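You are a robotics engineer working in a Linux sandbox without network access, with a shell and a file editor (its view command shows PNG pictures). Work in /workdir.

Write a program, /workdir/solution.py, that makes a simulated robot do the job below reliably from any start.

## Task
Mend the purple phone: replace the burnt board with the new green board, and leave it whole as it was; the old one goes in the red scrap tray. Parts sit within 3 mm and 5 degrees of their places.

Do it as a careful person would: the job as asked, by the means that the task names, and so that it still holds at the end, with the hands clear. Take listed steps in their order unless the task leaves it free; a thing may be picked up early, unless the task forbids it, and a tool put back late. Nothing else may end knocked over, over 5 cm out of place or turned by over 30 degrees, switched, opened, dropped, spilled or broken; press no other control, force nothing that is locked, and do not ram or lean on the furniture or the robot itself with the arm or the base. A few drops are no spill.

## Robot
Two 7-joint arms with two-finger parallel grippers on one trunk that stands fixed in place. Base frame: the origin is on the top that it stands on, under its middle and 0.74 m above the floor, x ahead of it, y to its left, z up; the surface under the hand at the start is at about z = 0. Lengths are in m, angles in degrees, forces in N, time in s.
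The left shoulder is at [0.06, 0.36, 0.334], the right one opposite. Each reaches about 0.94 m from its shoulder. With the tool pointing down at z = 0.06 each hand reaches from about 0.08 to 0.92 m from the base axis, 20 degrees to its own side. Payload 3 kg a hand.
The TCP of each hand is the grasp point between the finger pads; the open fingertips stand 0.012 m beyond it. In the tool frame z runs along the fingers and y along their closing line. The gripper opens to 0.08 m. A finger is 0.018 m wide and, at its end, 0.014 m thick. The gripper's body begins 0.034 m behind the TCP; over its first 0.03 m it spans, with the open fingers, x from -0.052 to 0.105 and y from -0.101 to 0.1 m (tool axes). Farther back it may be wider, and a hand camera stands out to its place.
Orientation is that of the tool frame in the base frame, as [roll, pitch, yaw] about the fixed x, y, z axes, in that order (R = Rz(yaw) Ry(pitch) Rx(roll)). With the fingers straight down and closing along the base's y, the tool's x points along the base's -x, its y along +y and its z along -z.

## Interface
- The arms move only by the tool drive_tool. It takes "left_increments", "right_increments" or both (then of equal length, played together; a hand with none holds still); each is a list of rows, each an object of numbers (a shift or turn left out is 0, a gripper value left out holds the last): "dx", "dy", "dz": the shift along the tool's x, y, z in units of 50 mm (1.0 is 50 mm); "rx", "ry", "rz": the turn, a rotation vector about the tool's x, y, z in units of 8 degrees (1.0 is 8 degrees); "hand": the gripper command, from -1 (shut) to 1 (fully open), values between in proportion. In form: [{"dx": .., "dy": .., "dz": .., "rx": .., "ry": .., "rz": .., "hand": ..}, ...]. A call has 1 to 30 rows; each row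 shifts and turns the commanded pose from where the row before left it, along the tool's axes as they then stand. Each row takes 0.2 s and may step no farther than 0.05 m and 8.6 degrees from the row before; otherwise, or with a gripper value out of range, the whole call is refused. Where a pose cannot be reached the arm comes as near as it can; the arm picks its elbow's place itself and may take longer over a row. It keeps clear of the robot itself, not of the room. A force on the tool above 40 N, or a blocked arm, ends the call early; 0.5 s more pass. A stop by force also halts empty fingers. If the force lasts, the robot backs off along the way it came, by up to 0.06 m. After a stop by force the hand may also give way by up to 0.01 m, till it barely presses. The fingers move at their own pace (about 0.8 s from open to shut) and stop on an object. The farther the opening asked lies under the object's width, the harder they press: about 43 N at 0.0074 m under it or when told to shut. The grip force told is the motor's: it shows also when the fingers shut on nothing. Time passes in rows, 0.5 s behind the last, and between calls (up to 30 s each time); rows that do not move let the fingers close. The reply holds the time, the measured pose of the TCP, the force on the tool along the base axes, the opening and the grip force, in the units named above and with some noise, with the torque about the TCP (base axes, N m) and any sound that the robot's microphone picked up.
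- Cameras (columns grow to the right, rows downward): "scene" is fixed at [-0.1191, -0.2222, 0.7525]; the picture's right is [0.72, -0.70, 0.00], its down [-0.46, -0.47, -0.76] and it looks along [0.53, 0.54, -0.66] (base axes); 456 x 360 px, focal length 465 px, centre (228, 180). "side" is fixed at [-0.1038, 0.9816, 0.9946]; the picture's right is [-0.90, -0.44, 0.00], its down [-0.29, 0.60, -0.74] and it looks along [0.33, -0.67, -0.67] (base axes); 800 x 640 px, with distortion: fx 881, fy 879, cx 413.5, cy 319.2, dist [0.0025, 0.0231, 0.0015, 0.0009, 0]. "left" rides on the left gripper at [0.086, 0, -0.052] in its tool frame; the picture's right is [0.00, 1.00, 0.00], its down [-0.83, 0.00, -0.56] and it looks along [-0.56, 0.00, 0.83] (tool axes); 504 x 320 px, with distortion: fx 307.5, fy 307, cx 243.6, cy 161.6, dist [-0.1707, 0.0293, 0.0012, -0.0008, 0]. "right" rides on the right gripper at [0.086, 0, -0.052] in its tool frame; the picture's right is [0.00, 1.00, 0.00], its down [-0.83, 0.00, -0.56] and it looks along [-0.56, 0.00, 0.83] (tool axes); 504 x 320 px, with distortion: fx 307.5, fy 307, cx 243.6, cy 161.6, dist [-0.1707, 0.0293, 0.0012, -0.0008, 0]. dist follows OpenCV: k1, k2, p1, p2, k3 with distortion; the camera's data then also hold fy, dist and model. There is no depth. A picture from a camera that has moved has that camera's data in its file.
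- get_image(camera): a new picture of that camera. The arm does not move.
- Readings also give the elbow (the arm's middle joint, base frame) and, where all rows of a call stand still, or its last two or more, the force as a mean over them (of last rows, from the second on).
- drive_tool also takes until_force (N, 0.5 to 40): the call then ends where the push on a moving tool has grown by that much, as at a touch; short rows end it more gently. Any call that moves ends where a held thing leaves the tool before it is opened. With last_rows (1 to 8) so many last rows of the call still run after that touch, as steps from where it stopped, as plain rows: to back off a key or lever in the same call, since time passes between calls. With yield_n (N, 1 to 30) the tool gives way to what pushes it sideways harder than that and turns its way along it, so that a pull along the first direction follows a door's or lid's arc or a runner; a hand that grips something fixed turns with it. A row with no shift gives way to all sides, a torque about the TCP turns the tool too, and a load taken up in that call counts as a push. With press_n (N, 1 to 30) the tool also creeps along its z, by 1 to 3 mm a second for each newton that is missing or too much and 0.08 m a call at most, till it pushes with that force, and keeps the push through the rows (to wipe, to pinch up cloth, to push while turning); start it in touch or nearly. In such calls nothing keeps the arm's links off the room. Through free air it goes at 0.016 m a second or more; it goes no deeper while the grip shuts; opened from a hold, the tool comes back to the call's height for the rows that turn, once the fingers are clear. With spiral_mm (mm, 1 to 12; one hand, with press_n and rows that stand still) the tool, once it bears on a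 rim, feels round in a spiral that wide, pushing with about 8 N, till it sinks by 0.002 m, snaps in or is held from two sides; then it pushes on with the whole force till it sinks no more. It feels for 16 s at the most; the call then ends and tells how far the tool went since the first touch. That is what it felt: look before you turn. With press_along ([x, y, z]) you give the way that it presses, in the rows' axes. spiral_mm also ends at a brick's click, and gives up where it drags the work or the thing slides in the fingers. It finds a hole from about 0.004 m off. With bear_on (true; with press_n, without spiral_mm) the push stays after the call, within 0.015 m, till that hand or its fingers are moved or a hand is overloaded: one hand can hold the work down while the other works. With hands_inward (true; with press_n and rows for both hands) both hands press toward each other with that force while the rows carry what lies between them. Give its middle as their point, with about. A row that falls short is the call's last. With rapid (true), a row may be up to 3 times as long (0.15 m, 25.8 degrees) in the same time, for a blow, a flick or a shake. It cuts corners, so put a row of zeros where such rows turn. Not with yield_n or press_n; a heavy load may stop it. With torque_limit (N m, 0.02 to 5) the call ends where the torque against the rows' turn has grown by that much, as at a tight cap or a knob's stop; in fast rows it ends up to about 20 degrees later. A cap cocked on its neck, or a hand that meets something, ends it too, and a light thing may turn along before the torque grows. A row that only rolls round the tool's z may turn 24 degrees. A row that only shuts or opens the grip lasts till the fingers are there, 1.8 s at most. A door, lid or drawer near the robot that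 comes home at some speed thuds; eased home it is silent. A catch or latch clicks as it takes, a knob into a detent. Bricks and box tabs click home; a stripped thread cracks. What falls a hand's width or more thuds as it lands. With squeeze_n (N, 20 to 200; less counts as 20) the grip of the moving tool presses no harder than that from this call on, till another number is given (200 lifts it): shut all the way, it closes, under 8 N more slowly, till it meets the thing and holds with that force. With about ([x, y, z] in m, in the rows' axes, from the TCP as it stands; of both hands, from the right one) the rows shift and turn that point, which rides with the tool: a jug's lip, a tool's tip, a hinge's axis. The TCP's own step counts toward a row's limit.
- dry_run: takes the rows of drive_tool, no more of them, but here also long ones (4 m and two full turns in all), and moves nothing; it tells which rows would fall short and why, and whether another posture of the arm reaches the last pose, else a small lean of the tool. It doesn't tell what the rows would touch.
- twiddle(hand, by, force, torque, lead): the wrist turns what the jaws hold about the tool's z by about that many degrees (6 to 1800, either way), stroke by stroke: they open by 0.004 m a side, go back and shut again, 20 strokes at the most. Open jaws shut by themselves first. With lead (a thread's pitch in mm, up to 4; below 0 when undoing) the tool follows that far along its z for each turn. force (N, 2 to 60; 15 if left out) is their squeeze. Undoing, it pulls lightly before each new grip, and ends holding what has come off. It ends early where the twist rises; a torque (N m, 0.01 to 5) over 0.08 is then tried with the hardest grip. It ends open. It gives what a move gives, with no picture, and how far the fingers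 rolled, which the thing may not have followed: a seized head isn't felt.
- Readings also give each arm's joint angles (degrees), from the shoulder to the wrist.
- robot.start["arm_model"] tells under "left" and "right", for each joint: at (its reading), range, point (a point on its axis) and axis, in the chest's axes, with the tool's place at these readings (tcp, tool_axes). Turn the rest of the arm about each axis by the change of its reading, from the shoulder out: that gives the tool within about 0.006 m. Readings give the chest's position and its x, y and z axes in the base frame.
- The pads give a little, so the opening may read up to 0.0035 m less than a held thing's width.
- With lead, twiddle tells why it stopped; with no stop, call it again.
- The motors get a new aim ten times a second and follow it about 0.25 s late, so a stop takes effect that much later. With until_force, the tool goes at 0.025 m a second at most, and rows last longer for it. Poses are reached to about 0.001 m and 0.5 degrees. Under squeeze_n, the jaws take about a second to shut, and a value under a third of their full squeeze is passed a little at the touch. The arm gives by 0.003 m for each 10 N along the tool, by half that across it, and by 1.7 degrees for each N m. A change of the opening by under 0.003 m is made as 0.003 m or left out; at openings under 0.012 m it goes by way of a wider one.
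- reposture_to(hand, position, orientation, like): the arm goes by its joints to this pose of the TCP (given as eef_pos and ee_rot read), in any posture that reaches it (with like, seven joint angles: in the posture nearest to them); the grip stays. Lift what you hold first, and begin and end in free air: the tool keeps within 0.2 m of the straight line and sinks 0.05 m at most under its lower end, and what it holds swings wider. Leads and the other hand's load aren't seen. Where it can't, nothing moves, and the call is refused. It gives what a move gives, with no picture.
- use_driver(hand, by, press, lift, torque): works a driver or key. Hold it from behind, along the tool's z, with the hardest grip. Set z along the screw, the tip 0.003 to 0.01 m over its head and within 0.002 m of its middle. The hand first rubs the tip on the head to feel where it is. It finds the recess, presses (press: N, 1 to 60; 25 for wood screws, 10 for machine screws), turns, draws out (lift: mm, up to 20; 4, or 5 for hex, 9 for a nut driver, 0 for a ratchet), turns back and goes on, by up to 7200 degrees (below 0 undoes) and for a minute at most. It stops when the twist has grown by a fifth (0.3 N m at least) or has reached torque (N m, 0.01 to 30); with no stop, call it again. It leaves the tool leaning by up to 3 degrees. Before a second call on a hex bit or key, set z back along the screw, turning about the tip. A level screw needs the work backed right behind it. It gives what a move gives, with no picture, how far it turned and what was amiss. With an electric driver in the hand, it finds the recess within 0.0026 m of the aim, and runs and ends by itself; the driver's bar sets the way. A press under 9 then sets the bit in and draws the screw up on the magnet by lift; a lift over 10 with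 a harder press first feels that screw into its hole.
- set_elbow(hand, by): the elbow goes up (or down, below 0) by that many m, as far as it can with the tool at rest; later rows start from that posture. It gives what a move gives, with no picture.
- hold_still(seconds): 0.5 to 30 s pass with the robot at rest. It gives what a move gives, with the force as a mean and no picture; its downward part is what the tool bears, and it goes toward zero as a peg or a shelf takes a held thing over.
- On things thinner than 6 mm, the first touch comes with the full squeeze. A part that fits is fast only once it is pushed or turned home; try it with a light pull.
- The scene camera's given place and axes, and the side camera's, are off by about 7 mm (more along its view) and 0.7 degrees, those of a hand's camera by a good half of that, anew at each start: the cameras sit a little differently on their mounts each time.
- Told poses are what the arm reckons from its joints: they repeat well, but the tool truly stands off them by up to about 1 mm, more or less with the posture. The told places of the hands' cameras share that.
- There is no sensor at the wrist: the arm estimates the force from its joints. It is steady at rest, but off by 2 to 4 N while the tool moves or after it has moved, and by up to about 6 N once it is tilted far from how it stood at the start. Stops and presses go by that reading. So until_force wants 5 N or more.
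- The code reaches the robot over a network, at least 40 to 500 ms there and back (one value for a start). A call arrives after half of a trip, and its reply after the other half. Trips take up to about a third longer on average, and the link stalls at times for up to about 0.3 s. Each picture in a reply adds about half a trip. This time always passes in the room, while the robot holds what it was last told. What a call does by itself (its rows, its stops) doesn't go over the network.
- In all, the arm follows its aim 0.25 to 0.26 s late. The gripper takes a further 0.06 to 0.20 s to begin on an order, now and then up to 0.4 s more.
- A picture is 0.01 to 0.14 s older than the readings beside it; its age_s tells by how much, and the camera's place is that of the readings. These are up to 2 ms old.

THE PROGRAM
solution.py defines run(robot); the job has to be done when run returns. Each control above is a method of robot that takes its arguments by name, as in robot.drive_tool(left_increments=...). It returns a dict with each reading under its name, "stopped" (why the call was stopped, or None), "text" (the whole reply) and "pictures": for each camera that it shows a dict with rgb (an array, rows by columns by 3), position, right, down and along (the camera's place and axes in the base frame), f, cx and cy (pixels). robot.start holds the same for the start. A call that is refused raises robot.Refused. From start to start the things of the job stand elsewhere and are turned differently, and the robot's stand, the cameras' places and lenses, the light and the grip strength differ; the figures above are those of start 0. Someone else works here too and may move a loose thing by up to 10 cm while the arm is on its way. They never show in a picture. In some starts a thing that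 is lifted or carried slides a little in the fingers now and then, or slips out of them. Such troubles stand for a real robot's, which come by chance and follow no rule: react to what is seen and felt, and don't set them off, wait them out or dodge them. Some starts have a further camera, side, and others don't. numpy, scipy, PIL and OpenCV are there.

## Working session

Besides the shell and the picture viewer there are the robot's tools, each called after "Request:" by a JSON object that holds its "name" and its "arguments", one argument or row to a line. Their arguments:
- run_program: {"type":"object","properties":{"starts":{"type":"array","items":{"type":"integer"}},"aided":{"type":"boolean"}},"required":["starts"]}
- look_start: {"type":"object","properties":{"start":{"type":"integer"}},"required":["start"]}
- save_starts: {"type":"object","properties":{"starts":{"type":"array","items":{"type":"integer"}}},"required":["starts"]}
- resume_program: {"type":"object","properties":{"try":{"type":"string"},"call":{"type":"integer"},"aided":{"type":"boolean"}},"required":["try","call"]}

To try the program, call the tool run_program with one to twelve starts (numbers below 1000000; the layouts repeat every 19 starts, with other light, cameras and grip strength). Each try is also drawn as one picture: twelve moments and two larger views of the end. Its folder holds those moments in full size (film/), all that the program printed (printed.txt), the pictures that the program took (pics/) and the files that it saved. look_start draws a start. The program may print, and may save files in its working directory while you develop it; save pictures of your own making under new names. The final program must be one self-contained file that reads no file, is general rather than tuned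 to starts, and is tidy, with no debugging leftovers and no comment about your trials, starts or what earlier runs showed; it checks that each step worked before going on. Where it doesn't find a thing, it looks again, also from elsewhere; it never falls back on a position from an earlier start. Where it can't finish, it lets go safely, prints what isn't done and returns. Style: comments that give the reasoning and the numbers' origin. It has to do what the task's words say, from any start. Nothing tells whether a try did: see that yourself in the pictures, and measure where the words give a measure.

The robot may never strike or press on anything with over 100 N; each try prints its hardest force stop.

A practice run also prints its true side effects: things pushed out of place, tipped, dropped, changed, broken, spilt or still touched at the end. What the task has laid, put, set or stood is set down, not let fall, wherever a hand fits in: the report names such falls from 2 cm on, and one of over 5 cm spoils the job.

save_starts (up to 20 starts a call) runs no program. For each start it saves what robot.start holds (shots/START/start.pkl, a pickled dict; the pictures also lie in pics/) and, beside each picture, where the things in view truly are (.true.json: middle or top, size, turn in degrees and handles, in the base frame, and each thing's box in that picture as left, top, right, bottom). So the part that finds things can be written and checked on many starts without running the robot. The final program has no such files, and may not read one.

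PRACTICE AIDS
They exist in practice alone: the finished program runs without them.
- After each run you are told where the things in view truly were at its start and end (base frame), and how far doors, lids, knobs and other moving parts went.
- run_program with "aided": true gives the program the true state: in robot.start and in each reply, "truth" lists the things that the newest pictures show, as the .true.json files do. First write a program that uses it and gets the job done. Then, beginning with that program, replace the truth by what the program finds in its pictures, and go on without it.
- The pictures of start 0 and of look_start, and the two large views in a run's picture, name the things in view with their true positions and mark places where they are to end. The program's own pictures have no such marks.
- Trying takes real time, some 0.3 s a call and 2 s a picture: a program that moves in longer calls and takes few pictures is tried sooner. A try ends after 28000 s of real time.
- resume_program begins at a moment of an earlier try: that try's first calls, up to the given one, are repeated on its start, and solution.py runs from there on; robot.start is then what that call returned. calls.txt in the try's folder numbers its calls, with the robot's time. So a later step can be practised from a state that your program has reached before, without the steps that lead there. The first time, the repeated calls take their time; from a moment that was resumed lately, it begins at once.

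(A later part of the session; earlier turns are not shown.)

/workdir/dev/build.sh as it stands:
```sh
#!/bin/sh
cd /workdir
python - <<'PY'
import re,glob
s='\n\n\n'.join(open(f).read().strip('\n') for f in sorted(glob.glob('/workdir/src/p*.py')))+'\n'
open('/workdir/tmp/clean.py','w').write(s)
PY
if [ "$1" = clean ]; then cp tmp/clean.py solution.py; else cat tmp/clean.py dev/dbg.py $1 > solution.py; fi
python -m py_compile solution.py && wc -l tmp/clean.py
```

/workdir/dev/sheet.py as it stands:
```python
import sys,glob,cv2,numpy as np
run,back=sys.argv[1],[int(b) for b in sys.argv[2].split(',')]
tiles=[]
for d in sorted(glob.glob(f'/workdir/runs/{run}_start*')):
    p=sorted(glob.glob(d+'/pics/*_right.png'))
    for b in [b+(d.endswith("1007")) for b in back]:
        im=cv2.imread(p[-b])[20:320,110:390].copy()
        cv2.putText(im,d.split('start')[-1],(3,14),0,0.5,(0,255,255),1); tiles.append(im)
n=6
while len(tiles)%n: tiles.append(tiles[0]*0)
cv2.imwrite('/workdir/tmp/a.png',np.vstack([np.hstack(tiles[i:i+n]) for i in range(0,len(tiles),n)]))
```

View /workdir/tmp/a.png

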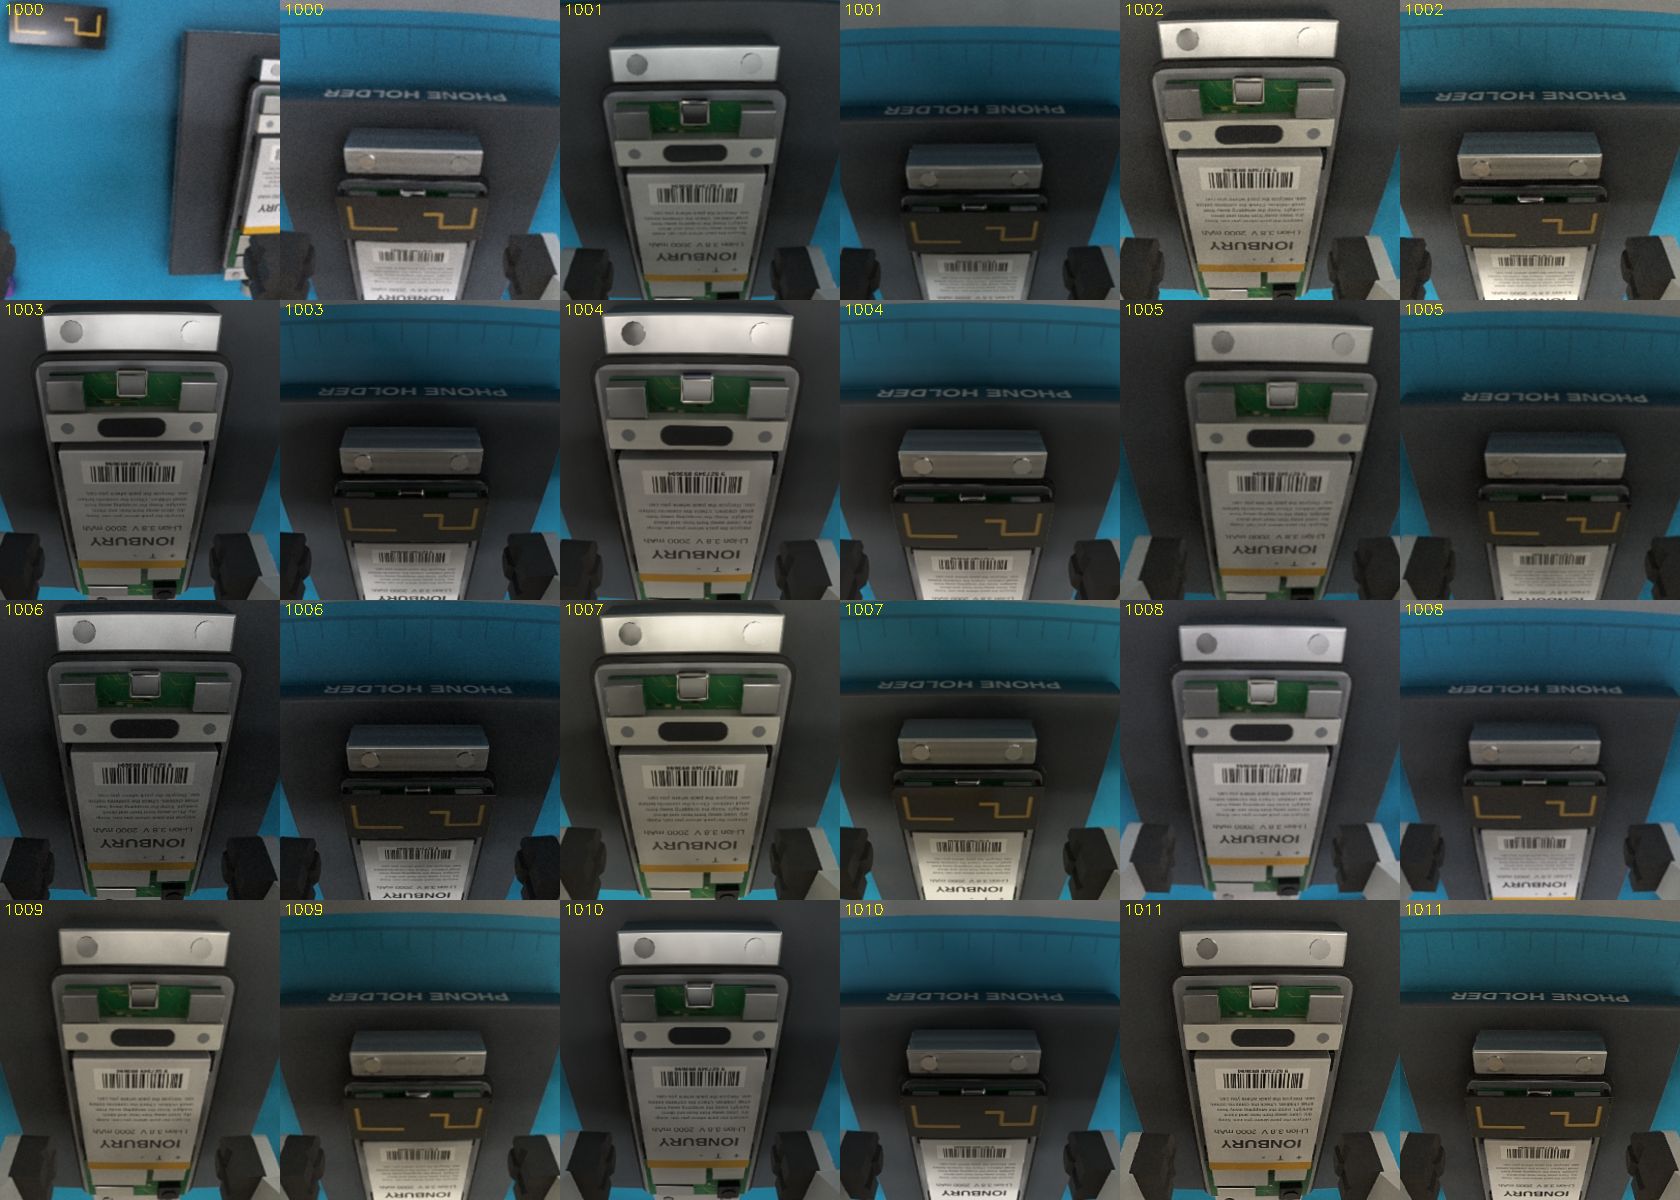

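Request:
{"name": "run_program", "arguments": {
  "starts": [1012,1013,1014,1015,1016,1017,1018,1019,1020,1021,1022,1023]
}}

```text
start 1012: the program ran to its end; ended at 424 s after 307 calls; force stops 0; side effects: none; picture: runs/086_start1012/film.png
truly, at the start (base frame, m): new green board middle [0.271, 0.258, 0.016], turned -74.0 degrees; purple back cover middle [0.325, 0.05, 0.035], turned -90.0 degrees; scrap top [0.38, 0.205, 0.004], turned -90.0 degrees; leaflet middle [0.595, 0.101, 0.133], turned -82.0 degrees; red scrap tray middle [0.38, 0.205, 0.01], turned -90.0 degrees; port board rest middle [0.269, 0.257, 0.007], turned -74.0 degrees; clamped phone middle [0.329, 0.05, 0.019], turned -90.0 degrees
truly, at the end (base frame, m): new green board middle [0.281, 0.049, 0.034], turned -90.0 degrees; purple back cover middle [0.325, 0.049, 0.035], turned -90.0 degrees; burnt board middle [0.381, 0.206, 0.007], turned -90.0 degrees; scrap top [0.38, 0.206, 0.004], turned -90.0 degrees; clamped phone middle [0.329, 0.049, 0.019], turned -90.0 degrees; red scrap tray middle [0.38, 0.206, 0.01], turned -90.0 degrees; port board rest middle [0.269, 0.257, 0.007], turned -74.0 degrees; leaflet middle [0.595, 0.101, 0.133], turned -82.0 degrees; green battery cell middle [0.324, -0.355, 0.013], turned -90.0 degrees; green battery cell middle [0.286, -0.355, 0.013], turned -90.0 degrees; white cell rest middle [0.305, -0.355, 0.003], turned -90.0 degrees; green battery cell middle [0.248, -0.355, 0.013], turned -90.0 degrees
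battery: the fingers closed to 24 mm; trying again
The phone is whole with its new board, and the burnt one is in the scrap tray.

start 1013: the program ran to its end; ended at 479 s after 340 calls; force stops 0; side effects: none; picture: runs/086_start1013/film.png
truly, at the start (base frame, m): new green board middle [0.292, 0.257, 0.016], turned -103.0 degrees; purple back cover middle [0.325, 0.05, 0.035], turned -90.0 degrees; scrap top [0.38, 0.205, 0.004], turned -90.0 degrees; leaflet middle [0.581, 0.138, 0.133], turned -86.0 degrees; red scrap tray middle [0.38, 0.205, 0.01], turned -90.0 degrees; port board rest middle [0.29, 0.257, 0.007], turned -103.0 degrees; clamped phone middle [0.329, 0.05, 0.019], turned -90.0 degrees
truly, at the end (base frame, m): new green board middle [0.281, 0.049, 0.034], turned -89.0 degrees; purple back cover middle [0.325, 0.049, 0.035], turned -90.0 degrees; burnt board middle [0.381, 0.204, 0.007], turned -90.0 degrees; scrap top [0.38, 0.205, 0.004], turned -90.0 degrees; clamped phone middle [0.329, 0.049, 0.019], turned -90.0 degrees; red scrap tray middle [0.38, 0.205, 0.01], turned -90.0 degrees; port board rest middle [0.29, 0.257, 0.007], turned -103.0 degrees; leaflet middle [0.581, 0.138, 0.133], turned -86.0 degrees; green battery cell middle [0.324, -0.355, 0.013], turned -90.0 degrees; green battery cell middle [0.362, -0.355, 0.013], turned -90.0 degrees; green battery cell middle [0.286, -0.355, 0.013], turned -90.0 degrees
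battery: the fingers closed to 24 mm; trying again
battery: it has to be gripped anew
The phone is whole with its new board, and the burnt one is in the scrap tray.

start 1014: the program ran to its end; ended at 385 s after 308 calls; force stops 0; side effects: none; picture: runs/086_start1014/film.png
truly, at the start (base frame, m): new green board middle [0.231, 0.19, 0.016], turned -52.0 degrees; purple back cover middle [0.325, 0.05, 0.035], turned -90.0 degrees; scrap top [0.38, 0.205, 0.004], turned -90.0 degrees; leaflet middle [0.571, -0.005, 0.133], turned -84.0 degrees; clamped phone middle [0.329, 0.05, 0.019], turned -90.0 degrees; red scrap tray middle [0.38, 0.205, 0.01], turned -90.0 degrees
truly, at the end (base frame, m): new green board middle [0.28, 0.049, 0.034], turned -90.0 degrees; purple back cover middle [0.324, 0.049, 0.035], turned -90.0 degrees; burnt board middle [0.38, 0.206, 0.007], turned -90.0 degrees; scrap top [0.38, 0.206, 0.004], turned -90.0 degrees; clamped phone middle [0.328, 0.049, 0.019], turned -90.0 degrees; red scrap tray middle [0.38, 0.206, 0.01], turned -90.0 degrees; port board rest middle [0.229, 0.188, 0.007], turned -52.0 degrees; leaflet middle [0.571, -0.005, 0.133], turned -84.0 degrees; green battery cell middle [0.324, -0.355, 0.013], turned -90.0 degrees; green battery cell middle [0.362, -0.355, 0.013], turned -90.0 degrees; green battery cell middle [0.286, -0.355, 0.013], turned -90.0 degrees; white cell rest middle [0.305, -0.355, 0.003], turned -90.0 degrees
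The phone is whole with its new board, and the burnt one is in the scrap tray.

start 1015: the program ran to its end; ended at 406 s after 302 calls; force stops 0; side effects: none; picture: runs/086_start1015/film.png
truly, at the start (base frame, m): new green board middle [0.248, 0.197, 0.016], turned -56.0 degrees; purple back cover middle [0.325, 0.05, 0.035], turned -90.0 degrees; scrap top [0.38, 0.205, 0.004], turned -90.0 degrees; leaflet middle [0.583, -0.022, 0.133], turned -84.0 degrees; clamped phone middle [0.329, 0.05, 0.019], turned -90.0 degrees; red scrap tray middle [0.38, 0.205, 0.01], turned -90.0 degrees; green battery cell middle [0.362, -0.355, 0.013], turned -90.0 degrees; port board rest middle [0.247, 0.196, 0.007], turned -56.0 degrees; green battery cell middle [0.324, -0.355, 0.013], turned -90.0 degrees; white cell rest middle [0.305, -0.355, 0.003], turned -90.0 degrees
truly, at the end (base frame, m): new green board middle [0.28, 0.049, 0.034], turned -89.0 degrees; purple back cover middle [0.324, 0.049, 0.035], turned -90.0 degrees; burnt board middle [0.381, 0.207, 0.007], turned -90.0 degrees; scrap top [0.38, 0.206, 0.004], turned -90.0 degrees; clamped phone middle [0.328, 0.049, 0.019], turned -90.0 degrees; red scrap tray middle [0.38, 0.206, 0.01], turned -90.0 degrees; port board rest middle [0.247, 0.196, 0.007], turned -56.0 degrees; leaflet middle [0.583, -0.022, 0.133], turned -84.0 degrees; green battery cell middle [0.324, -0.355, 0.013], turned -90.0 degrees; green battery cell middle [0.286, -0.355, 0.013], turned -90.0 degrees; green battery cell middle [0.362, -0.355, 0.013], turned -90.0 degrees; white cell rest middle [0.305, -0.355, 0.003], turned -90.0 degrees
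The phone is whole with its new board, and the burnt one is in the scrap tray.

start 1016: the program ran to its end; ended at 344 s after 284 calls; force stops 0; side effects: none; picture: runs/086_start1016/film.png
truly, at the start (base frame, m): new green board middle [0.258, 0.213, 0.016], turned -67.0 degrees; purple back cover middle [0.325, 0.05, 0.035], turned -90.0 degrees; scrap top [0.38, 0.205, 0.004], turned -90.0 degrees; leaflet middle [0.581, 0.109, 0.133], turned -88.0 degrees; red scrap tray middle [0.38, 0.205, 0.01], turned -90.0 degrees; clamped phone middle [0.329, 0.05, 0.019], turned -90.0 degrees; port board rest middle [0.256, 0.212, 0.007], turned -67.0 degrees
truly, at the end (base frame, m): new green board middle [0.28, 0.048, 0.034], turned -90.0 degrees; purple back cover middle [0.324, 0.049, 0.035], turned -90.0 degrees; burnt board middle [0.381, 0.206, 0.007], turned -90.0 degrees; scrap top [0.38, 0.206, 0.004], turned -90.0 degrees; clamped phone middle [0.328, 0.049, 0.019], turned -89.0 degrees; red scrap tray middle [0.38, 0.206, 0.01], turned -90.0 degrees; port board rest middle [0.256, 0.212, 0.007], turned -67.0 degrees; leaflet middle [0.581, 0.109, 0.133], turned -88.0 degrees; green battery cell middle [0.324, -0.355, 0.013], turned -90.0 degrees; green battery cell middle [0.362, -0.355, 0.013], turned -90.0 degrees; green battery cell middle [0.286, -0.355, 0.013], turned -90.0 degrees; white cell rest middle [0.305, -0.355, 0.003], turned -90.0 degrees
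The phone is whole with its new board, and the burnt one is in the scrap tray.

start 1017: the program ran to its end; ended at 388 s after 332 calls; force stops 0; side effects: none; picture: runs/086_start1017/film.png
truly, at the start (base frame, m): new green board middle [0.223, 0.186, 0.016], turned -122.0 degrees; purple back cover middle [0.325, 0.05, 0.035], turned -90.0 degrees; scrap top [0.38, 0.205, 0.004], turned -90.0 degrees; leaflet middle [0.578, -0.041, 0.133], turned -80.0 degrees; red scrap tray middle [0.38, 0.205, 0.01], turned -90.0 degrees; clamped phone middle [0.329, 0.05, 0.019], turned -90.0 degrees; port board rest middle [0.221, 0.187, 0.007], turned -122.0 degrees
truly, at the end (base frame, m): new green board middle [0.28, 0.05, 0.034], turned -90.0 degrees; purple back cover middle [0.324, 0.05, 0.035], turned -90.0 degrees; burnt board middle [0.382, 0.206, 0.007], turned -90.0 degrees; scrap top [0.38, 0.207, 0.004], turned -90.0 degrees; clamped phone middle [0.328, 0.05, 0.019], turned -90.0 degrees; red scrap tray middle [0.38, 0.207, 0.01], turned -90.0 degrees; port board rest middle [0.221, 0.187, 0.007], turned -122.0 degrees; leaflet middle [0.578, -0.041, 0.133], turned -80.0 degrees; green battery cell middle [0.324, -0.355, 0.013], turned -90.0 degrees; green battery cell middle [0.362, -0.355, 0.013], turned -90.0 degrees; green battery cell middle [0.286, -0.355, 0.013], turned -90.0 degrees; white cell rest middle [0.305, -0.355, 0.003], turned -90.0 degrees
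battery: it left the fingers; trying again
battery: it has to be gripped anew
The phone is whole with its new board, and the burnt one is in the scrap tray.

start 1018: the program ran to its end; ended at 446 s after 332 calls; force stops 0; side effects: none; picture: runs/086_start1018/film.png
truly, at the start (base frame, m): new green board middle [0.245, 0.229, 0.016], turned -94.0 degrees; purple back cover middle [0.325, 0.05, 0.035], turned -90.0 degrees; scrap top [0.371, 0.175, 0.004], turned -170.0 degrees; leaflet middle [0.57, -0.023, 0.133], turned -97.0 degrees; red scrap tray middle [0.371, 0.175, 0.01], turned -170.0 degrees; port board rest middle [0.242, 0.229, 0.007], turned -94.0 degrees
truly, at the end (base frame, m): new green board middle [0.28, 0.048, 0.034], turned -90.0 degrees; purple back cover middle [0.324, 0.049, 0.035], turned -89.0 degrees; burnt board middle [0.369, 0.177, 0.007], turned -170.0 degrees; scrap top [0.372, 0.176, 0.004], turned -170.0 degrees; clamped phone middle [0.328, 0.049, 0.019], turned -89.0 degrees; red scrap tray middle [0.372, 0.176, 0.01], turned -170.0 degrees; leaflet middle [0.57, -0.023, 0.133], turned -97.0 degrees; port board rest middle [0.242, 0.229, 0.007], turned -94.0 degrees
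The phone is whole with its new board, and the burnt one is in the scrap tray.

start 1019: the program ran to its end; ended at 307 s after 288 calls; force stops 0; side effects: none; picture: runs/086_start1019/film.png
truly, at the start (base frame, m): new green board middle [0.247, 0.19, 0.016], turned -89.0 degrees; purple back cover middle [0.325, 0.05, 0.035], turned -90.0 degrees; scrap top [0.38, 0.205, 0.004], turned -90.0 degrees; leaflet middle [0.594, 0.144, 0.133], turned -83.0 degrees; red scrap tray middle [0.38, 0.205, 0.01], turned -90.0 degrees; clamped phone middle [0.329, 0.05, 0.019], turned -90.0 degrees
truly, at the end (base frame, m): new green board middle [0.28, 0.048, 0.034], turned -89.0 degrees; purple back cover middle [0.324, 0.048, 0.035], turned -89.0 degrees; burnt board middle [0.381, 0.205, 0.007], turned -90.0 degrees; scrap top [0.38, 0.206, 0.004], turned -90.0 degrees; clamped phone middle [0.328, 0.049, 0.019], turned -89.0 degrees; port board rest middle [0.245, 0.19, 0.007], turned -89.0 degrees; red scrap tray middle [0.38, 0.206, 0.01], turned -90.0 degrees; leaflet middle [0.594, 0.144, 0.133], turned -83.0 degrees; green battery cell middle [0.324, -0.355, 0.013], turned -90.0 degrees; green battery cell middle [0.362, -0.355, 0.013], turned -90.0 degrees; green battery cell middle [0.286, -0.355, 0.013], turned -90.0 degrees; white cell rest middle [0.305, -0.355, 0.003], turned -90.0 degrees
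The phone is whole with its new board, and the burnt one is in the scrap tray.

start 1020: the program ran to its end; ended at 398 s after 314 calls; force stops 0; side effects: none; picture: runs/086_start1020/film.png
truly, at the start (base frame, m): new green board middle [0.209, 0.169, 0.016], turned -110.0 degrees; purple back cover middle [0.325, 0.05, 0.035], turned -90.0 degrees; scrap top [0.38, 0.205, 0.004], turned -90.0 degrees; leaflet middle [0.579, -0.024, 0.133], turned -92.0 degrees; red scrap tray middle [0.38, 0.205, 0.01], turned -90.0 degrees; clamped phone middle [0.329, 0.05, 0.019], turned -90.0 degrees
truly, at the end (base frame, m): new green board middle [0.281, 0.05, 0.034], turned -90.0 degrees; purple back cover middle [0.325, 0.05, 0.035], turned -90.0 degrees; burnt board middle [0.38, 0.206, 0.007], turned -90.0 degrees; scrap top [0.38, 0.206, 0.004], turned -90.0 degrees; clamped phone middle [0.329, 0.05, 0.019], turned -90.0 degrees; red scrap tray middle [0.38, 0.206, 0.01], turned -90.0 degrees; port board rest middle [0.207, 0.169, 0.007], turned -110.0 degrees; leaflet middle [0.579, -0.024, 0.133], turned -92.0 degrees; green battery cell middle [0.324, -0.355, 0.013], turned -90.0 degrees; green battery cell middle [0.362, -0.355, 0.013], turned -90.0 degrees; green battery cell middle [0.286, -0.355, 0.013], turned -90.0 degrees; white cell rest middle [0.305, -0.355, 0.003], turned -90.0 degrees
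The phone is whole with its new board, and the burnt one is in the scrap tray.

start 1021: the program ran to its end; ended at 362 s after 309 calls; force stops 0; side effects: none; picture: runs/086_start1021/film.png
truly, at the start (base frame, m): new green board middle [0.276, 0.197, 0.016], turned -83.0 degrees; purple back cover middle [0.325, 0.05, 0.035], turned -90.0 degrees; scrap top [0.38, 0.205, 0.004], turned -90.0 degrees; leaflet middle [0.606, 0.017, 0.133], turned -85.0 degrees; clamped phone middle [0.329, 0.05, 0.019], turned -90.0 degrees; red scrap tray middle [0.38, 0.205, 0.01], turned -90.0 degrees; port board rest middle [0.274, 0.197, 0.007], turned -83.0 degrees
truly, at the end (base frame, m): new green board middle [0.28, 0.048, 0.034], turned -90.0 degrees; purple back cover middle [0.324, 0.049, 0.035], turned -90.0 degrees; burnt board middle [0.38, 0.206, 0.007], turned -90.0 degrees; scrap top [0.38, 0.206, 0.004], turned -90.0 degrees; clamped phone middle [0.328, 0.049, 0.019], turned -90.0 degrees; port board rest middle [0.274, 0.197, 0.007], turned -83.0 degrees; red scrap tray middle [0.38, 0.206, 0.01], turned -90.0 degrees; leaflet middle [0.606, 0.017, 0.133], turned -85.0 degrees
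The phone is whole with its new board, and the burnt one is in the scrap tray.

start 1022: the program ran to its end; ended at 371 s after 313 calls; force stops 0; side effects: none; picture: runs/086_start1022/film.png
truly, at the start (base frame, m): new green board middle [0.272, 0.305, 0.016], turned -115.0 degrees; purple back cover middle [0.325, 0.1, 0.035], turned -90.0 degrees; scrap top [0.38, 0.255, 0.004], turned -90.0 degrees; port board rest middle [0.27, 0.306, 0.007], turned -115.0 degrees; red scrap tray middle [0.38, 0.255, 0.01], turned -90.0 degrees; leaflet middle [0.591, 0.223, 0.133], turned -91.0 degrees; clamped phone middle [0.329, 0.1, 0.019], turned -90.0 degrees
truly, at the end (base frame, m): new green board middle [0.28, 0.098, 0.034], turned -89.0 degrees; purple back cover middle [0.324, 0.098, 0.035], turned -89.0 degrees; burnt board middle [0.38, 0.255, 0.007], turned -90.0 degrees; scrap top [0.38, 0.255, 0.004], turned -90.0 degrees; clamped phone middle [0.328, 0.098, 0.019], turned -89.0 degrees; red scrap tray middle [0.38, 0.255, 0.01], turned -90.0 degrees; port board rest middle [0.27, 0.306, 0.007], turned -115.0 degrees; leaflet middle [0.591, 0.223, 0.133], turned -91.0 degrees; green battery cell middle [0.324, -0.305, 0.013], turned -90.0 degrees; green battery cell middle [0.286, -0.305, 0.013], turned -90.0 degrees; green battery cell middle [0.362, -0.305, 0.013], turned -90.0 degrees; white cell rest middle [0.305, -0.305, 0.003], turned -90.0 degrees
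new board: it has to be gripped anew
The phone is whole with its new board, and the burnt one is in the scrap tray.

start 1023: the program ran to its end; ended at 409 s after 350 calls; force stops 0; side effects: none; picture: runs/086_start1023/film.png
truly, at the start (base frame, m): new green board middle [0.166, 0.218, 0.016], turned -89.0 degrees; purple back cover middle [0.275, 0.1, 0.035], turned -90.0 degrees; scrap top [0.33, 0.255, 0.004], turned -90.0 degrees; leaflet middle [0.568, 0.176, 0.133], turned -91.0 degrees; red scrap tray middle [0.33, 0.255, 0.01], turned -90.0 degrees; clamped phone middle [0.279, 0.1, 0.019], turned -90.0 degrees
truly, at the end (base frame, m): new green board middle [0.231, 0.099, 0.034], turned -90.0 degrees; purple back cover middle [0.275, 0.1, 0.035], turned -90.0 degrees; burnt board middle [0.33, 0.255, 0.007], turned -90.0 degrees; scrap top [0.33, 0.256, 0.004], turned -90.0 degrees; clamped phone middle [0.279, 0.1, 0.019], turned -90.0 degrees; port board rest middle [0.164, 0.218, 0.007], turned -89.0 degrees; red scrap tray middle [0.33, 0.256, 0.01], turned -90.0 degrees; leaflet middle [0.568, 0.176, 0.133], turned -91.0 degrees
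new board: the fingers did not get round it; trying again
new board: it has to be gripped anew
The phone is whole with its new board, and the burnt one is in the scrap tray.
```

```bash
cd /workdir; cp solution.py tmp/final_v12.py; sed -i 's/b+(d.endswith("1007"))/b/' dev/sheet.py; python dev/sheet.py 086 13,7; dev/build.sh
```

```text
1636 tmp/clean.py
```

View /workdir/tmp/a.png

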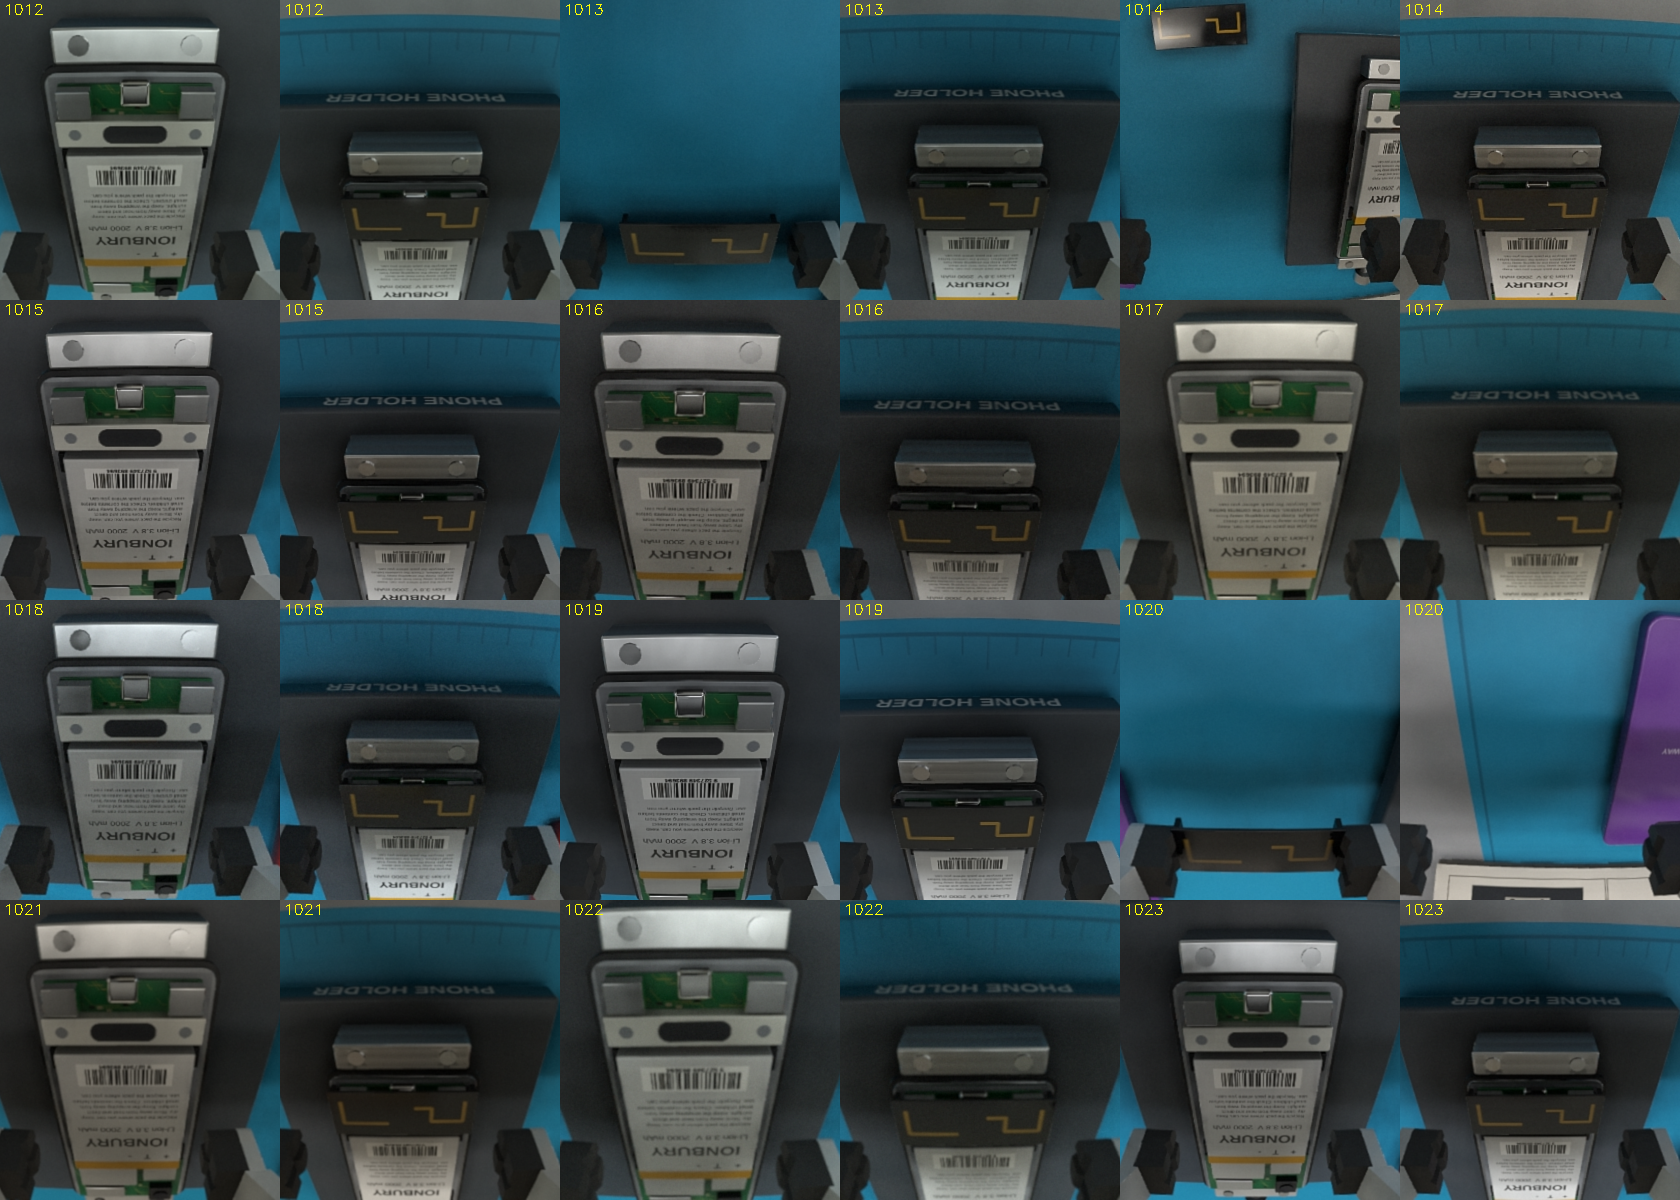

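Request:
{"name": "run_program", "arguments": {
  "starts": [1008,1012,1013,1000,1006,1017],
  "aided": true
}}

```text
start 1008: the program ran to its end; ended at 370 s after 315 calls; force stops 0; side effects: none; picture: runs/087_start1008/film.png
truly, at the start (base frame, m): new green board middle [0.255, 0.213, 0.016], turned -77.0 degrees; purple back cover middle [0.325, 0.05, 0.035], turned -90.0 degrees; scrap top [0.38, 0.205, 0.004], turned -90.0 degrees; leaflet middle [0.562, -0.012, 0.133], turned -86.0 degrees; red scrap tray middle [0.38, 0.205, 0.01], turned -90.0 degrees; port board rest middle [0.253, 0.212, 0.007], turned -77.0 degrees
truly, at the end (base frame, m): new green board middle [0.281, 0.05, 0.034], turned -90.0 degrees; purple back cover middle [0.325, 0.05, 0.035], turned -90.0 degrees; burnt board middle [0.38, 0.205, 0.007], turned -90.0 degrees; scrap top [0.38, 0.206, 0.004], turned -90.0 degrees; clamped phone middle [0.329, 0.05, 0.019], turned -90.0 degrees; red scrap tray middle [0.38, 0.206, 0.01], turned -90.0 degrees; leaflet middle [0.562, -0.012, 0.133], turned -86.0 degrees; port board rest middle [0.253, 0.212, 0.007], turned -77.0 degrees
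150 s: burnt board: the fingers closed to 54 mm
240 s: battery: it left the fingers
365 s: OK

start 1012: the program ran to its end; ended at 478 s after 327 calls; force stops 0; side effects: none; picture: runs/087_start1012/film.png
truly, at the start (base frame, m): new green board middle [0.271, 0.258, 0.016], turned -74.0 degrees; purple back cover middle [0.325, 0.05, 0.035], turned -90.0 degrees; scrap top [0.38, 0.205, 0.004], turned -90.0 degrees; leaflet middle [0.595, 0.101, 0.133], turned -82.0 degrees; red scrap tray middle [0.38, 0.205, 0.01], turned -90.0 degrees; port board rest middle [0.269, 0.257, 0.007], turned -74.0 degrees; clamped phone middle [0.329, 0.05, 0.019], turned -90.0 degrees
truly, at the end (base frame, m): new green board middle [0.28, 0.048, 0.034], turned -90.0 degrees; purple back cover middle [0.324, 0.049, 0.035], turned -90.0 degrees; burnt board middle [0.381, 0.206, 0.007], turned -90.0 degrees; scrap top [0.38, 0.206, 0.004], turned -90.0 degrees; clamped phone middle [0.328, 0.049, 0.019], turned -90.0 degrees; red scrap tray middle [0.38, 0.206, 0.01], turned -90.0 degrees; leaflet middle [0.595, 0.101, 0.133], turned -82.0 degrees; port board rest middle [0.269, 0.257, 0.007], turned -74.0 degrees; green battery cell middle [0.324, -0.355, 0.013], turned -90.0 degrees; green battery cell middle [0.286, -0.355, 0.013], turned -90.0 degrees; white cell rest middle [0.305, -0.355, 0.003], turned -90.0 degrees
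118 s: battery: it left the fingers
289 s: speaker: the fingers closed to 28 mm
473 s: OK

start 1013: the program ran to its end; ended at 400 s after 296 calls; force stops 0; side effects: none; picture: runs/087_start1013/film.png
truly, at the start (base frame, m): new green board middle [0.292, 0.257, 0.016], turned -103.0 degrees; purple back cover middle [0.325, 0.05, 0.035], turned -90.0 degrees; scrap top [0.38, 0.205, 0.004], turned -90.0 degrees; leaflet middle [0.581, 0.138, 0.133], turned -86.0 degrees; red scrap tray middle [0.38, 0.205, 0.01], turned -90.0 degrees; port board rest middle [0.29, 0.257, 0.007], turned -103.0 degrees; clamped phone middle [0.329, 0.05, 0.019], turned -90.0 degrees
truly, at the end (base frame, m): new green board middle [0.281, 0.048, 0.034], turned -89.0 degrees; purple back cover middle [0.325, 0.049, 0.035], turned -90.0 degrees; burnt board middle [0.38, 0.205, 0.007], turned -90.0 degrees; scrap top [0.38, 0.205, 0.004], turned -90.0 degrees; clamped phone middle [0.329, 0.049, 0.019], turned -89.0 degrees; red scrap tray middle [0.38, 0.205, 0.01], turned -90.0 degrees; leaflet middle [0.581, 0.138, 0.133], turned -86.0 degrees; port board rest middle [0.29, 0.257, 0.007], turned -103.0 degrees; green battery cell middle [0.324, -0.355, 0.013], turned -90.0 degrees; green battery cell middle [0.362, -0.355, 0.013], turned -90.0 degrees; green battery cell middle [0.286, -0.355, 0.013], turned -90.0 degrees; white cell rest middle [0.305, -0.355, 0.003], turned -90.0 degrees; green battery cell middle [0.248, -0.355, 0.013], turned -90.0 degrees
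395 s: OK

start 1000: the program ran to its end; ended at 306 s after 287 calls; force stops 0; side effects: none; picture: runs/087_start1000/film.png
truly, at the start (base frame, m): new green board middle [0.247, 0.19, 0.016], turned -89.0 degrees; purple back cover middle [0.325, 0.05, 0.035], turned -90.0 degrees; scrap top [0.38, 0.205, 0.004], turned -90.0 degrees; leaflet middle [0.594, 0.144, 0.133], turned -83.0 degrees; red scrap tray middle [0.38, 0.205, 0.01], turned -90.0 degrees; clamped phone middle [0.329, 0.05, 0.019], turned -90.0 degrees; green battery cell middle [0.362, -0.355, 0.013], turned -90.0 degrees; port board rest middle [0.245, 0.19, 0.007], turned -89.0 degrees; green battery cell middle [0.324, -0.355, 0.013], turned -90.0 degrees; white cell rest middle [0.305, -0.355, 0.003], turned -90.0 degrees
truly, at the end (base frame, m): new green board middle [0.28, 0.048, 0.034], turned -89.0 degrees; purple back cover middle [0.324, 0.048, 0.035], turned -89.0 degrees; burnt board middle [0.381, 0.205, 0.007], turned -90.0 degrees; scrap top [0.38, 0.205, 0.004], turned -90.0 degrees; clamped phone middle [0.328, 0.048, 0.019], turned -90.0 degrees; port board rest middle [0.245, 0.19, 0.007], turned -89.0 degrees; red scrap tray middle [0.38, 0.205, 0.01], turned -90.0 degrees; leaflet middle [0.594, 0.144, 0.133], turned -83.0 degrees; green battery cell middle [0.324, -0.355, 0.013], turned -90.0 degrees; green battery cell middle [0.286, -0.355, 0.013], turned -90.0 degrees; green battery cell middle [0.362, -0.355, 0.013], turned -90.0 degrees; white cell rest middle [0.305, -0.355, 0.003], turned -90.0 degrees; green battery cell middle [0.248, -0.355, 0.013], turned -90.0 degrees
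301 s: OK

start 1006: the program ran to its end; ended at 375 s after 296 calls; force stops 0; side effects: none; picture: runs/087_start1006/film.png
truly, at the start (base frame, m): new green board middle [0.283, 0.231, 0.016], turned -112.0 degrees; purple back cover middle [0.325, 0.05, 0.035], turned -90.0 degrees; scrap top [0.38, 0.205, 0.004], turned -90.0 degrees; leaflet middle [0.586, 0.052, 0.133], turned -93.0 degrees; red scrap tray middle [0.38, 0.205, 0.01], turned -90.0 degrees; clamped phone middle [0.329, 0.05, 0.019], turned -90.0 degrees; port board rest middle [0.281, 0.232, 0.007], turned -112.0 degrees; green battery cell middle [0.362, -0.355, 0.013], turned -90.0 degrees; green battery cell middle [0.324, -0.355, 0.013], turned -90.0 degrees
truly, at the end (base frame, m): new green board middle [0.281, 0.049, 0.034], turned -89.0 degrees; purple back cover middle [0.325, 0.049, 0.035], turned -90.0 degrees; burnt board middle [0.38, 0.206, 0.007], turned -89.0 degrees; scrap top [0.381, 0.206, 0.004], turned -90.0 degrees; clamped phone middle [0.329, 0.049, 0.019], turned -90.0 degrees; red scrap tray middle [0.381, 0.206, 0.01], turned -90.0 degrees; port board rest middle [0.281, 0.232, 0.007], turned -112.0 degrees; leaflet middle [0.586, 0.052, 0.133], turned -93.0 degrees; green battery cell middle [0.324, -0.355, 0.013], turned -90.0 degrees; green battery cell middle [0.362, -0.355, 0.013], turned -90.0 degrees; green battery cell middle [0.286, -0.355, 0.013], turned -90.0 degrees; white cell rest middle [0.305, -0.355, 0.003], turned -90.0 degrees
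370 s: OK

start 1017: the program ran to its end; ended at 310 s after 288 calls; force stops 0; side effects: none; picture: runs/087_start1017/film.png
truly, at the start (base frame, m): new green board middle [0.223, 0.186, 0.016], turned -122.0 degrees; purple back cover middle [0.325, 0.05, 0.035], turned -90.0 degrees; scrap top [0.38, 0.205, 0.004], turned -90.0 degrees; leaflet middle [0.578, -0.041, 0.133], turned -80.0 degrees; red scrap tray middle [0.38, 0.205, 0.01], turned -90.0 degrees; clamped phone middle [0.329, 0.05, 0.019], turned -90.0 degrees; port board rest middle [0.221, 0.187, 0.007], turned -122.0 degrees
truly, at the end (base frame, m): new green board middle [0.28, 0.049, 0.034], turned -90.0 degrees; purple back cover middle [0.324, 0.05, 0.035], turned -90.0 degrees; burnt board middle [0.381, 0.206, 0.007], turned -90.0 degrees; scrap top [0.38, 0.205, 0.004], turned -90.0 degrees; clamped phone middle [0.328, 0.05, 0.019], turned -90.0 degrees; red scrap tray middle [0.38, 0.205, 0.01], turned -90.0 degrees; port board rest middle [0.221, 0.187, 0.007], turned -122.0 degrees; leaflet middle [0.578, -0.041, 0.133], turned -80.0 degrees; green battery cell middle [0.324, -0.355, 0.013], turned -90.0 degrees; green battery cell middle [0.286, -0.355, 0.013], turned -90.0 degrees; green battery cell middle [0.362, -0.355, 0.013], turned -90.0 degrees; white cell rest middle [0.305, -0.355, 0.003], turned -90.0 degrees
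306 s: OK
```

```bash
cd /workdir; grep -B7 -A12 "closed to 54" runs/087_start1008/log.txt | cut -c1-210; echo ....; grep -B10 -A8 "left the fingers" runs/087_start1008/log.txt | cut -c1-210; echo ==== 1012; grep -B6 -A8 -E "left the fingers|closed to" runs/087_start1012/log.txt | cut -c1-210; python - <<'E'
import glob,cv2,numpy as np
p=sorted(glob.glob('/workdir/runs/086_start1020/pics/*_right.png'))[-18:]
t=[cv2.resize(cv2.imread(x),(252,160)) for x in p]
cv2.imwrite('/workdir/tmp/a.png',np.vstack([np.hstack(t[i:i+6]) for i in range(0,18,6)]))
E
```

```text
 131.5   #26 lay_aside/carry see speaker 0.99 [269.9 -69.3 41.8 yaw 0.1 tilt 0.3] d [-0.5  0.  -0.8 -0.   0.   0.2] T ([0.271, -0.069, 0.045], 0.0, 0)
 136.8     stop: stopped in row 13 (right hand): the force on the tool changed by as much as was asked; the [268.7 -69.6 14.0 yaw 0.1 tilt 0.3] F [0.1 0.  1.4] gap 0.0473
 136.8     release at [268.7 -69.6 14.0 yaw 0.1 tilt 0.3] part-seat [ -12.2 -119.3  -31.4   -0.1   -0.3   -0.1] hold [-4.9 -0.1  0.7 -0.   0.   0. ]
 141.0   #27 lay_aside/set_down see speaker 1.00 [270.6 -69.9 -0.6 yaw 0.1 tilt 0.0] d [ 0.6  0.1 -0.  -0.   0.   0.1] T ([0.271, -0.07, 0.002], 0.0, 0)
 141.0 TAKE burnt board
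 143.7   #28 take/approach see phone 1.00 [325.0 49.9 -0.8 yaw 0.1 tilt 0.0] d [ 0.1  0.  -0.1  0.  -0.  -0.1] T ([0.329, 0.05, 0.019], 0.0, 0)
 148.4   #29 take/approach see phone 1.00 [325.0 50.0 -0.8 yaw 0.2 tilt 0.0] d [ 0.   0.2 -0.   0.  -0.   0.1] T ([0.329, 0.05, 0.019], 0.0, 0)
burnt board: the fingers closed to 54 mm; trying again
 152.0 TAKE burnt board
 154.0   #30 take/approach see phone 1.00 [325.2 50.1 -0.8 yaw 0.1 tilt 0.0] d [ 0.2  0.   0.   0.   0.  -0.1] T ([0.329, 0.05, 0.019], 0.0, 0)
 158.7   #31 take/approach see phone 0.98 [324.9 50.0 -0.8 yaw 0.1 tilt 0.0] d [-0.3 -0.1 -0.   0.  -0.   0. ] T ([0.329, 0.05, 0.019], 0.0, 0)
 161.8     heard: pop -> open 5
 161.8     pull burnt board 5.5/0*
 162.5   #32 take see burnt board 0.76 [273.5 49.4 41.6 yaw 0.1 tilt 0.1] d [-1.4 -0.1  0.4  0.  -0.1 -0. ] T ([0.281, 0.049, 0.045], 0.0, 0)
 162.5     gap 45.2 hold [ 1.4  0.1 -0.4 -0.   0.1  0. ] F [0.9 0.5 0.7]
 162.5 SCRAP burnt board
 165.3   #33 scrap/carry see burnt board 0.85 [371.4 205.3 42.0 yaw 0.0 tilt 0.2] d [ 0.2  0.  -0.1  0.   0.1 -0.1] T ([0.378, 0.205, 0.046], 0.0, 0)
 165.3   #33 scrap/carry see scrap tray 0.94 [380.3 205.0 -0.6 yaw 0.3 tilt 0.0] d [ 1.6 -0.9 -0.  -0.   0.   0.2] T ([0.38, 0.205, 0.01], 0.0, 0)
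 171.2     stop: stopped in row 16 (right hand): the force on the tool changed by as much as was asked; the [374.8 205.7 16.5 yaw 0.5 tilt 0.1] F [0.1 1.  0.7] gap 0.0452
 171.2     release at [374.8 205.7 16.5 yaw 0.5 tilt 0.1] part-seat [100.  155.5 -27.   -0.1   0.1   0.3] hold [ 1.2 -0.1 -0.3 -0.   0.   0.1]
....
 221.4     stop: stopped in row 13 (right hand): the force on the tool changed by as much as was asked; the [284.7 50.4 46.3 yaw 0.4 tilt 0.1] F [0.2 0.4 1.8] gap 0.0473
 223.7     heard: snap -> open 3
 223.7     press 24 from z 46.3 -0.1:[0, 0, 2] -0.4:[-1, -1, 5] -0.5:[0, 0, 6]
 223.7     release at [284.9 50.6 45.8 yaw 0.4 tilt 0.3] part-seat [-0.1  0.6  0.9  0.1 -0.2 -0.1] hold [-0.6 -0.1  0.1 -0.1  0.1  0.3]
 227.6   #47 insert/press_home see phone 1.00 [324.9 49.8 -0.8 yaw 0.1 tilt 0.0] d [-0.2 -0.2 -0.1  0.  -0.  -0.1] T ([0.329, 0.05, 0.019], 0.0, 0)
 227.6   #47 insert/press_home see speaker 0.90 [281.4 49.7 31.1 yaw 0.2 tilt 0.0] d [-0.1  0.  -0.  -0.   0.   0.1] T ([0.282, 0.05, 0.035], 0.0, 0)
 227.6 TAKE battery
 231.6   #48 take/approach see battery 1.00 [390.2 -70.1 -0.6 yaw 0.3 tilt 0.0] d [-0.2  0.  -0.  -0.  -0.  -0. ] T ([0.391, -0.07, 0.003], 0.0, 0)
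 237.8   #49 take/approach see battery 1.00 [390.3 -69.9 -0.8 yaw 0.3 tilt 0.0] d [ 0.1  0.2 -0.2  0.  -0.  -0. ] T ([0.391, -0.07, 0.003], 0.0, 0)
 240.1     stop: stopped in row 5 (right hand): the held thing left the tool; the commanded pose is now the [390.5 -70.3 48.3 yaw 0.0 tilt 0.3] F [ 0.1  1.8 -0.3] gap 0.0241
battery: it left the fingers; trying again
 242.0 HUNT battery
 247.1   #50 hunt/search see phone -0.40 [324.9 50.9 -0.8 yaw 0.2 tilt 0.0] d  T ([0.329, 0.05, 0.019], 0.0, 0)
 247.1   #50 hunt/search see scrap tray -0.00 [380.5 205.7 -0.6 yaw 0.2 tilt 0.0] d  T ([0.38, 0.206, 0.01], 0.0, 0)
 247.1   #50 hunt/search search battery 0.93 [389.2 -70.8 -0.8 yaw 2.1 tilt 0.0] d [-1.4 -0.5  0.1 -0.  -0.   2.1] T ([0.39, -0.071, 0.003], 2.0, 0)
 247.1   #50 hunt/search search battery(U) -0.44 [398.0 -62.3 -0.8 yaw 90.8 tilt 0.0] d  T ([0.39, -0.071, 0.003], 2.0, 0)
 247.1 TAKE battery
 276.9   #52 take/approach see battery 1.00 [389.8 -71.0 -0.8 yaw 2.1 tilt 0.0] d [ 0.6 -0.2  0.  -0.  -0.   0. ] T ([0.39, -0.071, 0.003], 2.0, 0)
 283.2   #53 take/approach see battery 1.00 [390.0 -70.9 -0.8 yaw 2.0 tilt 0.0] d [ 0.3  0.1 -0.1 -0.  -0.  -0.1] T ([0.39, -0.071, 0.003], 2.0, 0)
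==== 1012
 112.6     pull battery 5.6/0*
 113.7   #20 take see battery 0.97 [319.0 48.8 42.6 yaw 0.1 tilt 0.2] d [ 0.7 -0.1 -0.6 -0.1  0.   0.3] T ([0.319, 0.049, 0.046], 0.0, 0)
 113.7     gap 42.8 hold [-0.7  0.1  0.6  0.1 -0.  -0.3] F [ 0.9  0.6 -0.2]
 113.7 LAY_ASIDE battery
 116.5   #21 lay_aside/carry see battery -0.29 [390.1 -75.5 42.1 yaw 0.2 tilt 0.2] d  T ([0.391, -0.076, 0.004], 0.0, 0)
 117.7     stop: stopped in row 1 (right hand): the held thing left the tool; the commanded pose is now the [389.5 -75.5 56.1 yaw -0.1 tilt 0.1] F [ 0.1 -0.6  2.1] gap 0.0241
battery: it left the fingers; trying again
 119.8 HUNT battery
 126.2   #22 hunt/search see phone -0.40 [325.0 49.8 -0.2 yaw 0.3 tilt 0.0] d  T ([0.328, 0.049, 0.019], 0.0, 0)
 126.2   #22 hunt/search see scrap tray -0.00 [379.5 204.7 -0.1 yaw 0.0 tilt 0.0] d  T ([0.38, 0.205, 0.01], 0.0, 0)
 126.2   #22 hunt/search search battery 1.00 [389.9 -75.6 -0.3 yaw -0.1 tilt 0.0] d [-0.3 -0.1 -0.1 -0.   0.  -0.3] T ([0.391, -0.076, 0.003], 0.0, 0)
 126.2   #22 hunt/search search battery(U) -0.44 [342.9 -160.5 13.3 yaw -90.5 tilt 0.0] d  T ([0.391, -0.076, 0.003], 0.0, 0)
 126.2 TAKE battery
 158.5   #24 take/approach see battery 1.00 [390.5 -75.8 -0.3 yaw -0.1 tilt 0.0] d [ 0.6 -0.2  0.1 -0.  -0.   0.1] T ([0.391, -0.076, 0.003], 0.0, 0)
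 165.7   #25 take/approach see battery 1.00 [390.4 -75.8 -0.4 yaw -0.1 tilt 0.0] d [-0.1  0.  -0.1  0.  -0.  -0. ] T ([0.391, -0.076, 0.003], 0.0, 0)
--
 271.3     release at [273.1 48.3 45.9 yaw -0.3 tilt 0.5] part-seat [-0.2  0.2 -0.6  0.2  0.2 -0.3] hold [-0.4 -0.   2.2  0.2 -0.1 -0.3]
 275.2   #45 insert/press_home see phone 1.00 [324.8 48.6 -0.2 yaw 0.4 tilt 0.0] d [ 0.2  0.2  0.   0.  -0.   0.2] T ([0.328, 0.049, 0.019], 0.0, 0)
 275.2   #45 insert/press_home see new board 0.88 [273.6 48.3 30.9 yaw -0.2 tilt 0.0] d [-0.2  0.1  0.1 -0.  -0.  -0.7] T ([0.28, 0.048, 0.034], 0.0, 0)
 275.2 TAKE speaker
 280.0   #46 take/approach see speaker 1.00 [270.1 -69.2 -0.1 yaw -0.3 tilt 0.0] d [ 0.2  0.1 -0.   0.   0.   0. ] T ([0.27, -0.069, 0.002], 0.0, 0)
 287.3   #47 take/approach see speaker -0.00 [271.8 -69.1 -0.1 yaw -0.6 tilt 0.0] d  T ([0.256, -0.122, 0.002], -1.0, 0)
speaker: the fingers closed to 28 mm; trying again
 292.4 HUNT speaker
 298.5   #48 hunt/search see phone -0.67 [323.9 48.6 -0.3 yaw 0.6 tilt 0.0] d  T ([0.328, 0.049, 0.019], 0.0, 0)
 298.5   #48 hunt/search see scrap tray -0.00 [380.6 205.6 -0.3 yaw 0.1 tilt 0.0] d  T ([0.38, 0.206, 0.01], 0.0, 0)
 298.5   #48 hunt/search search speaker 0.91 [255.5 -122.3 -0.0 yaw -1.1 tilt 0.0] d [-14.3 -53.2   0.1   0.   -0.   -0.8] T ([0.256, -0.122, 0.002], -1.0, 0)
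 298.5   #48 hunt/search search speaker(U) -0.62 [251.4 41.0 33.7 yaw 0.6 tilt 0.0] d  T ([0.256, -0.122, 0.002], -1.0, 0)
 298.5   #48 hunt/search search speaker(U) -0.52 [313.4 20.2 33.8 yaw -89.4 tilt 0.0] d  T ([0.256, -0.122, 0.002], -1.0, 0)
 298.5 TAKE speaker
 333.1   #50 take/approach see speaker 1.00 [255.4 -122.6 -0.1 yaw -1.2 tilt 0.0] d [-0.2 -0.3 -0.   0.   0.  -0.1] T ([0.256, -0.122, 0.002], -1.0, 0)
```

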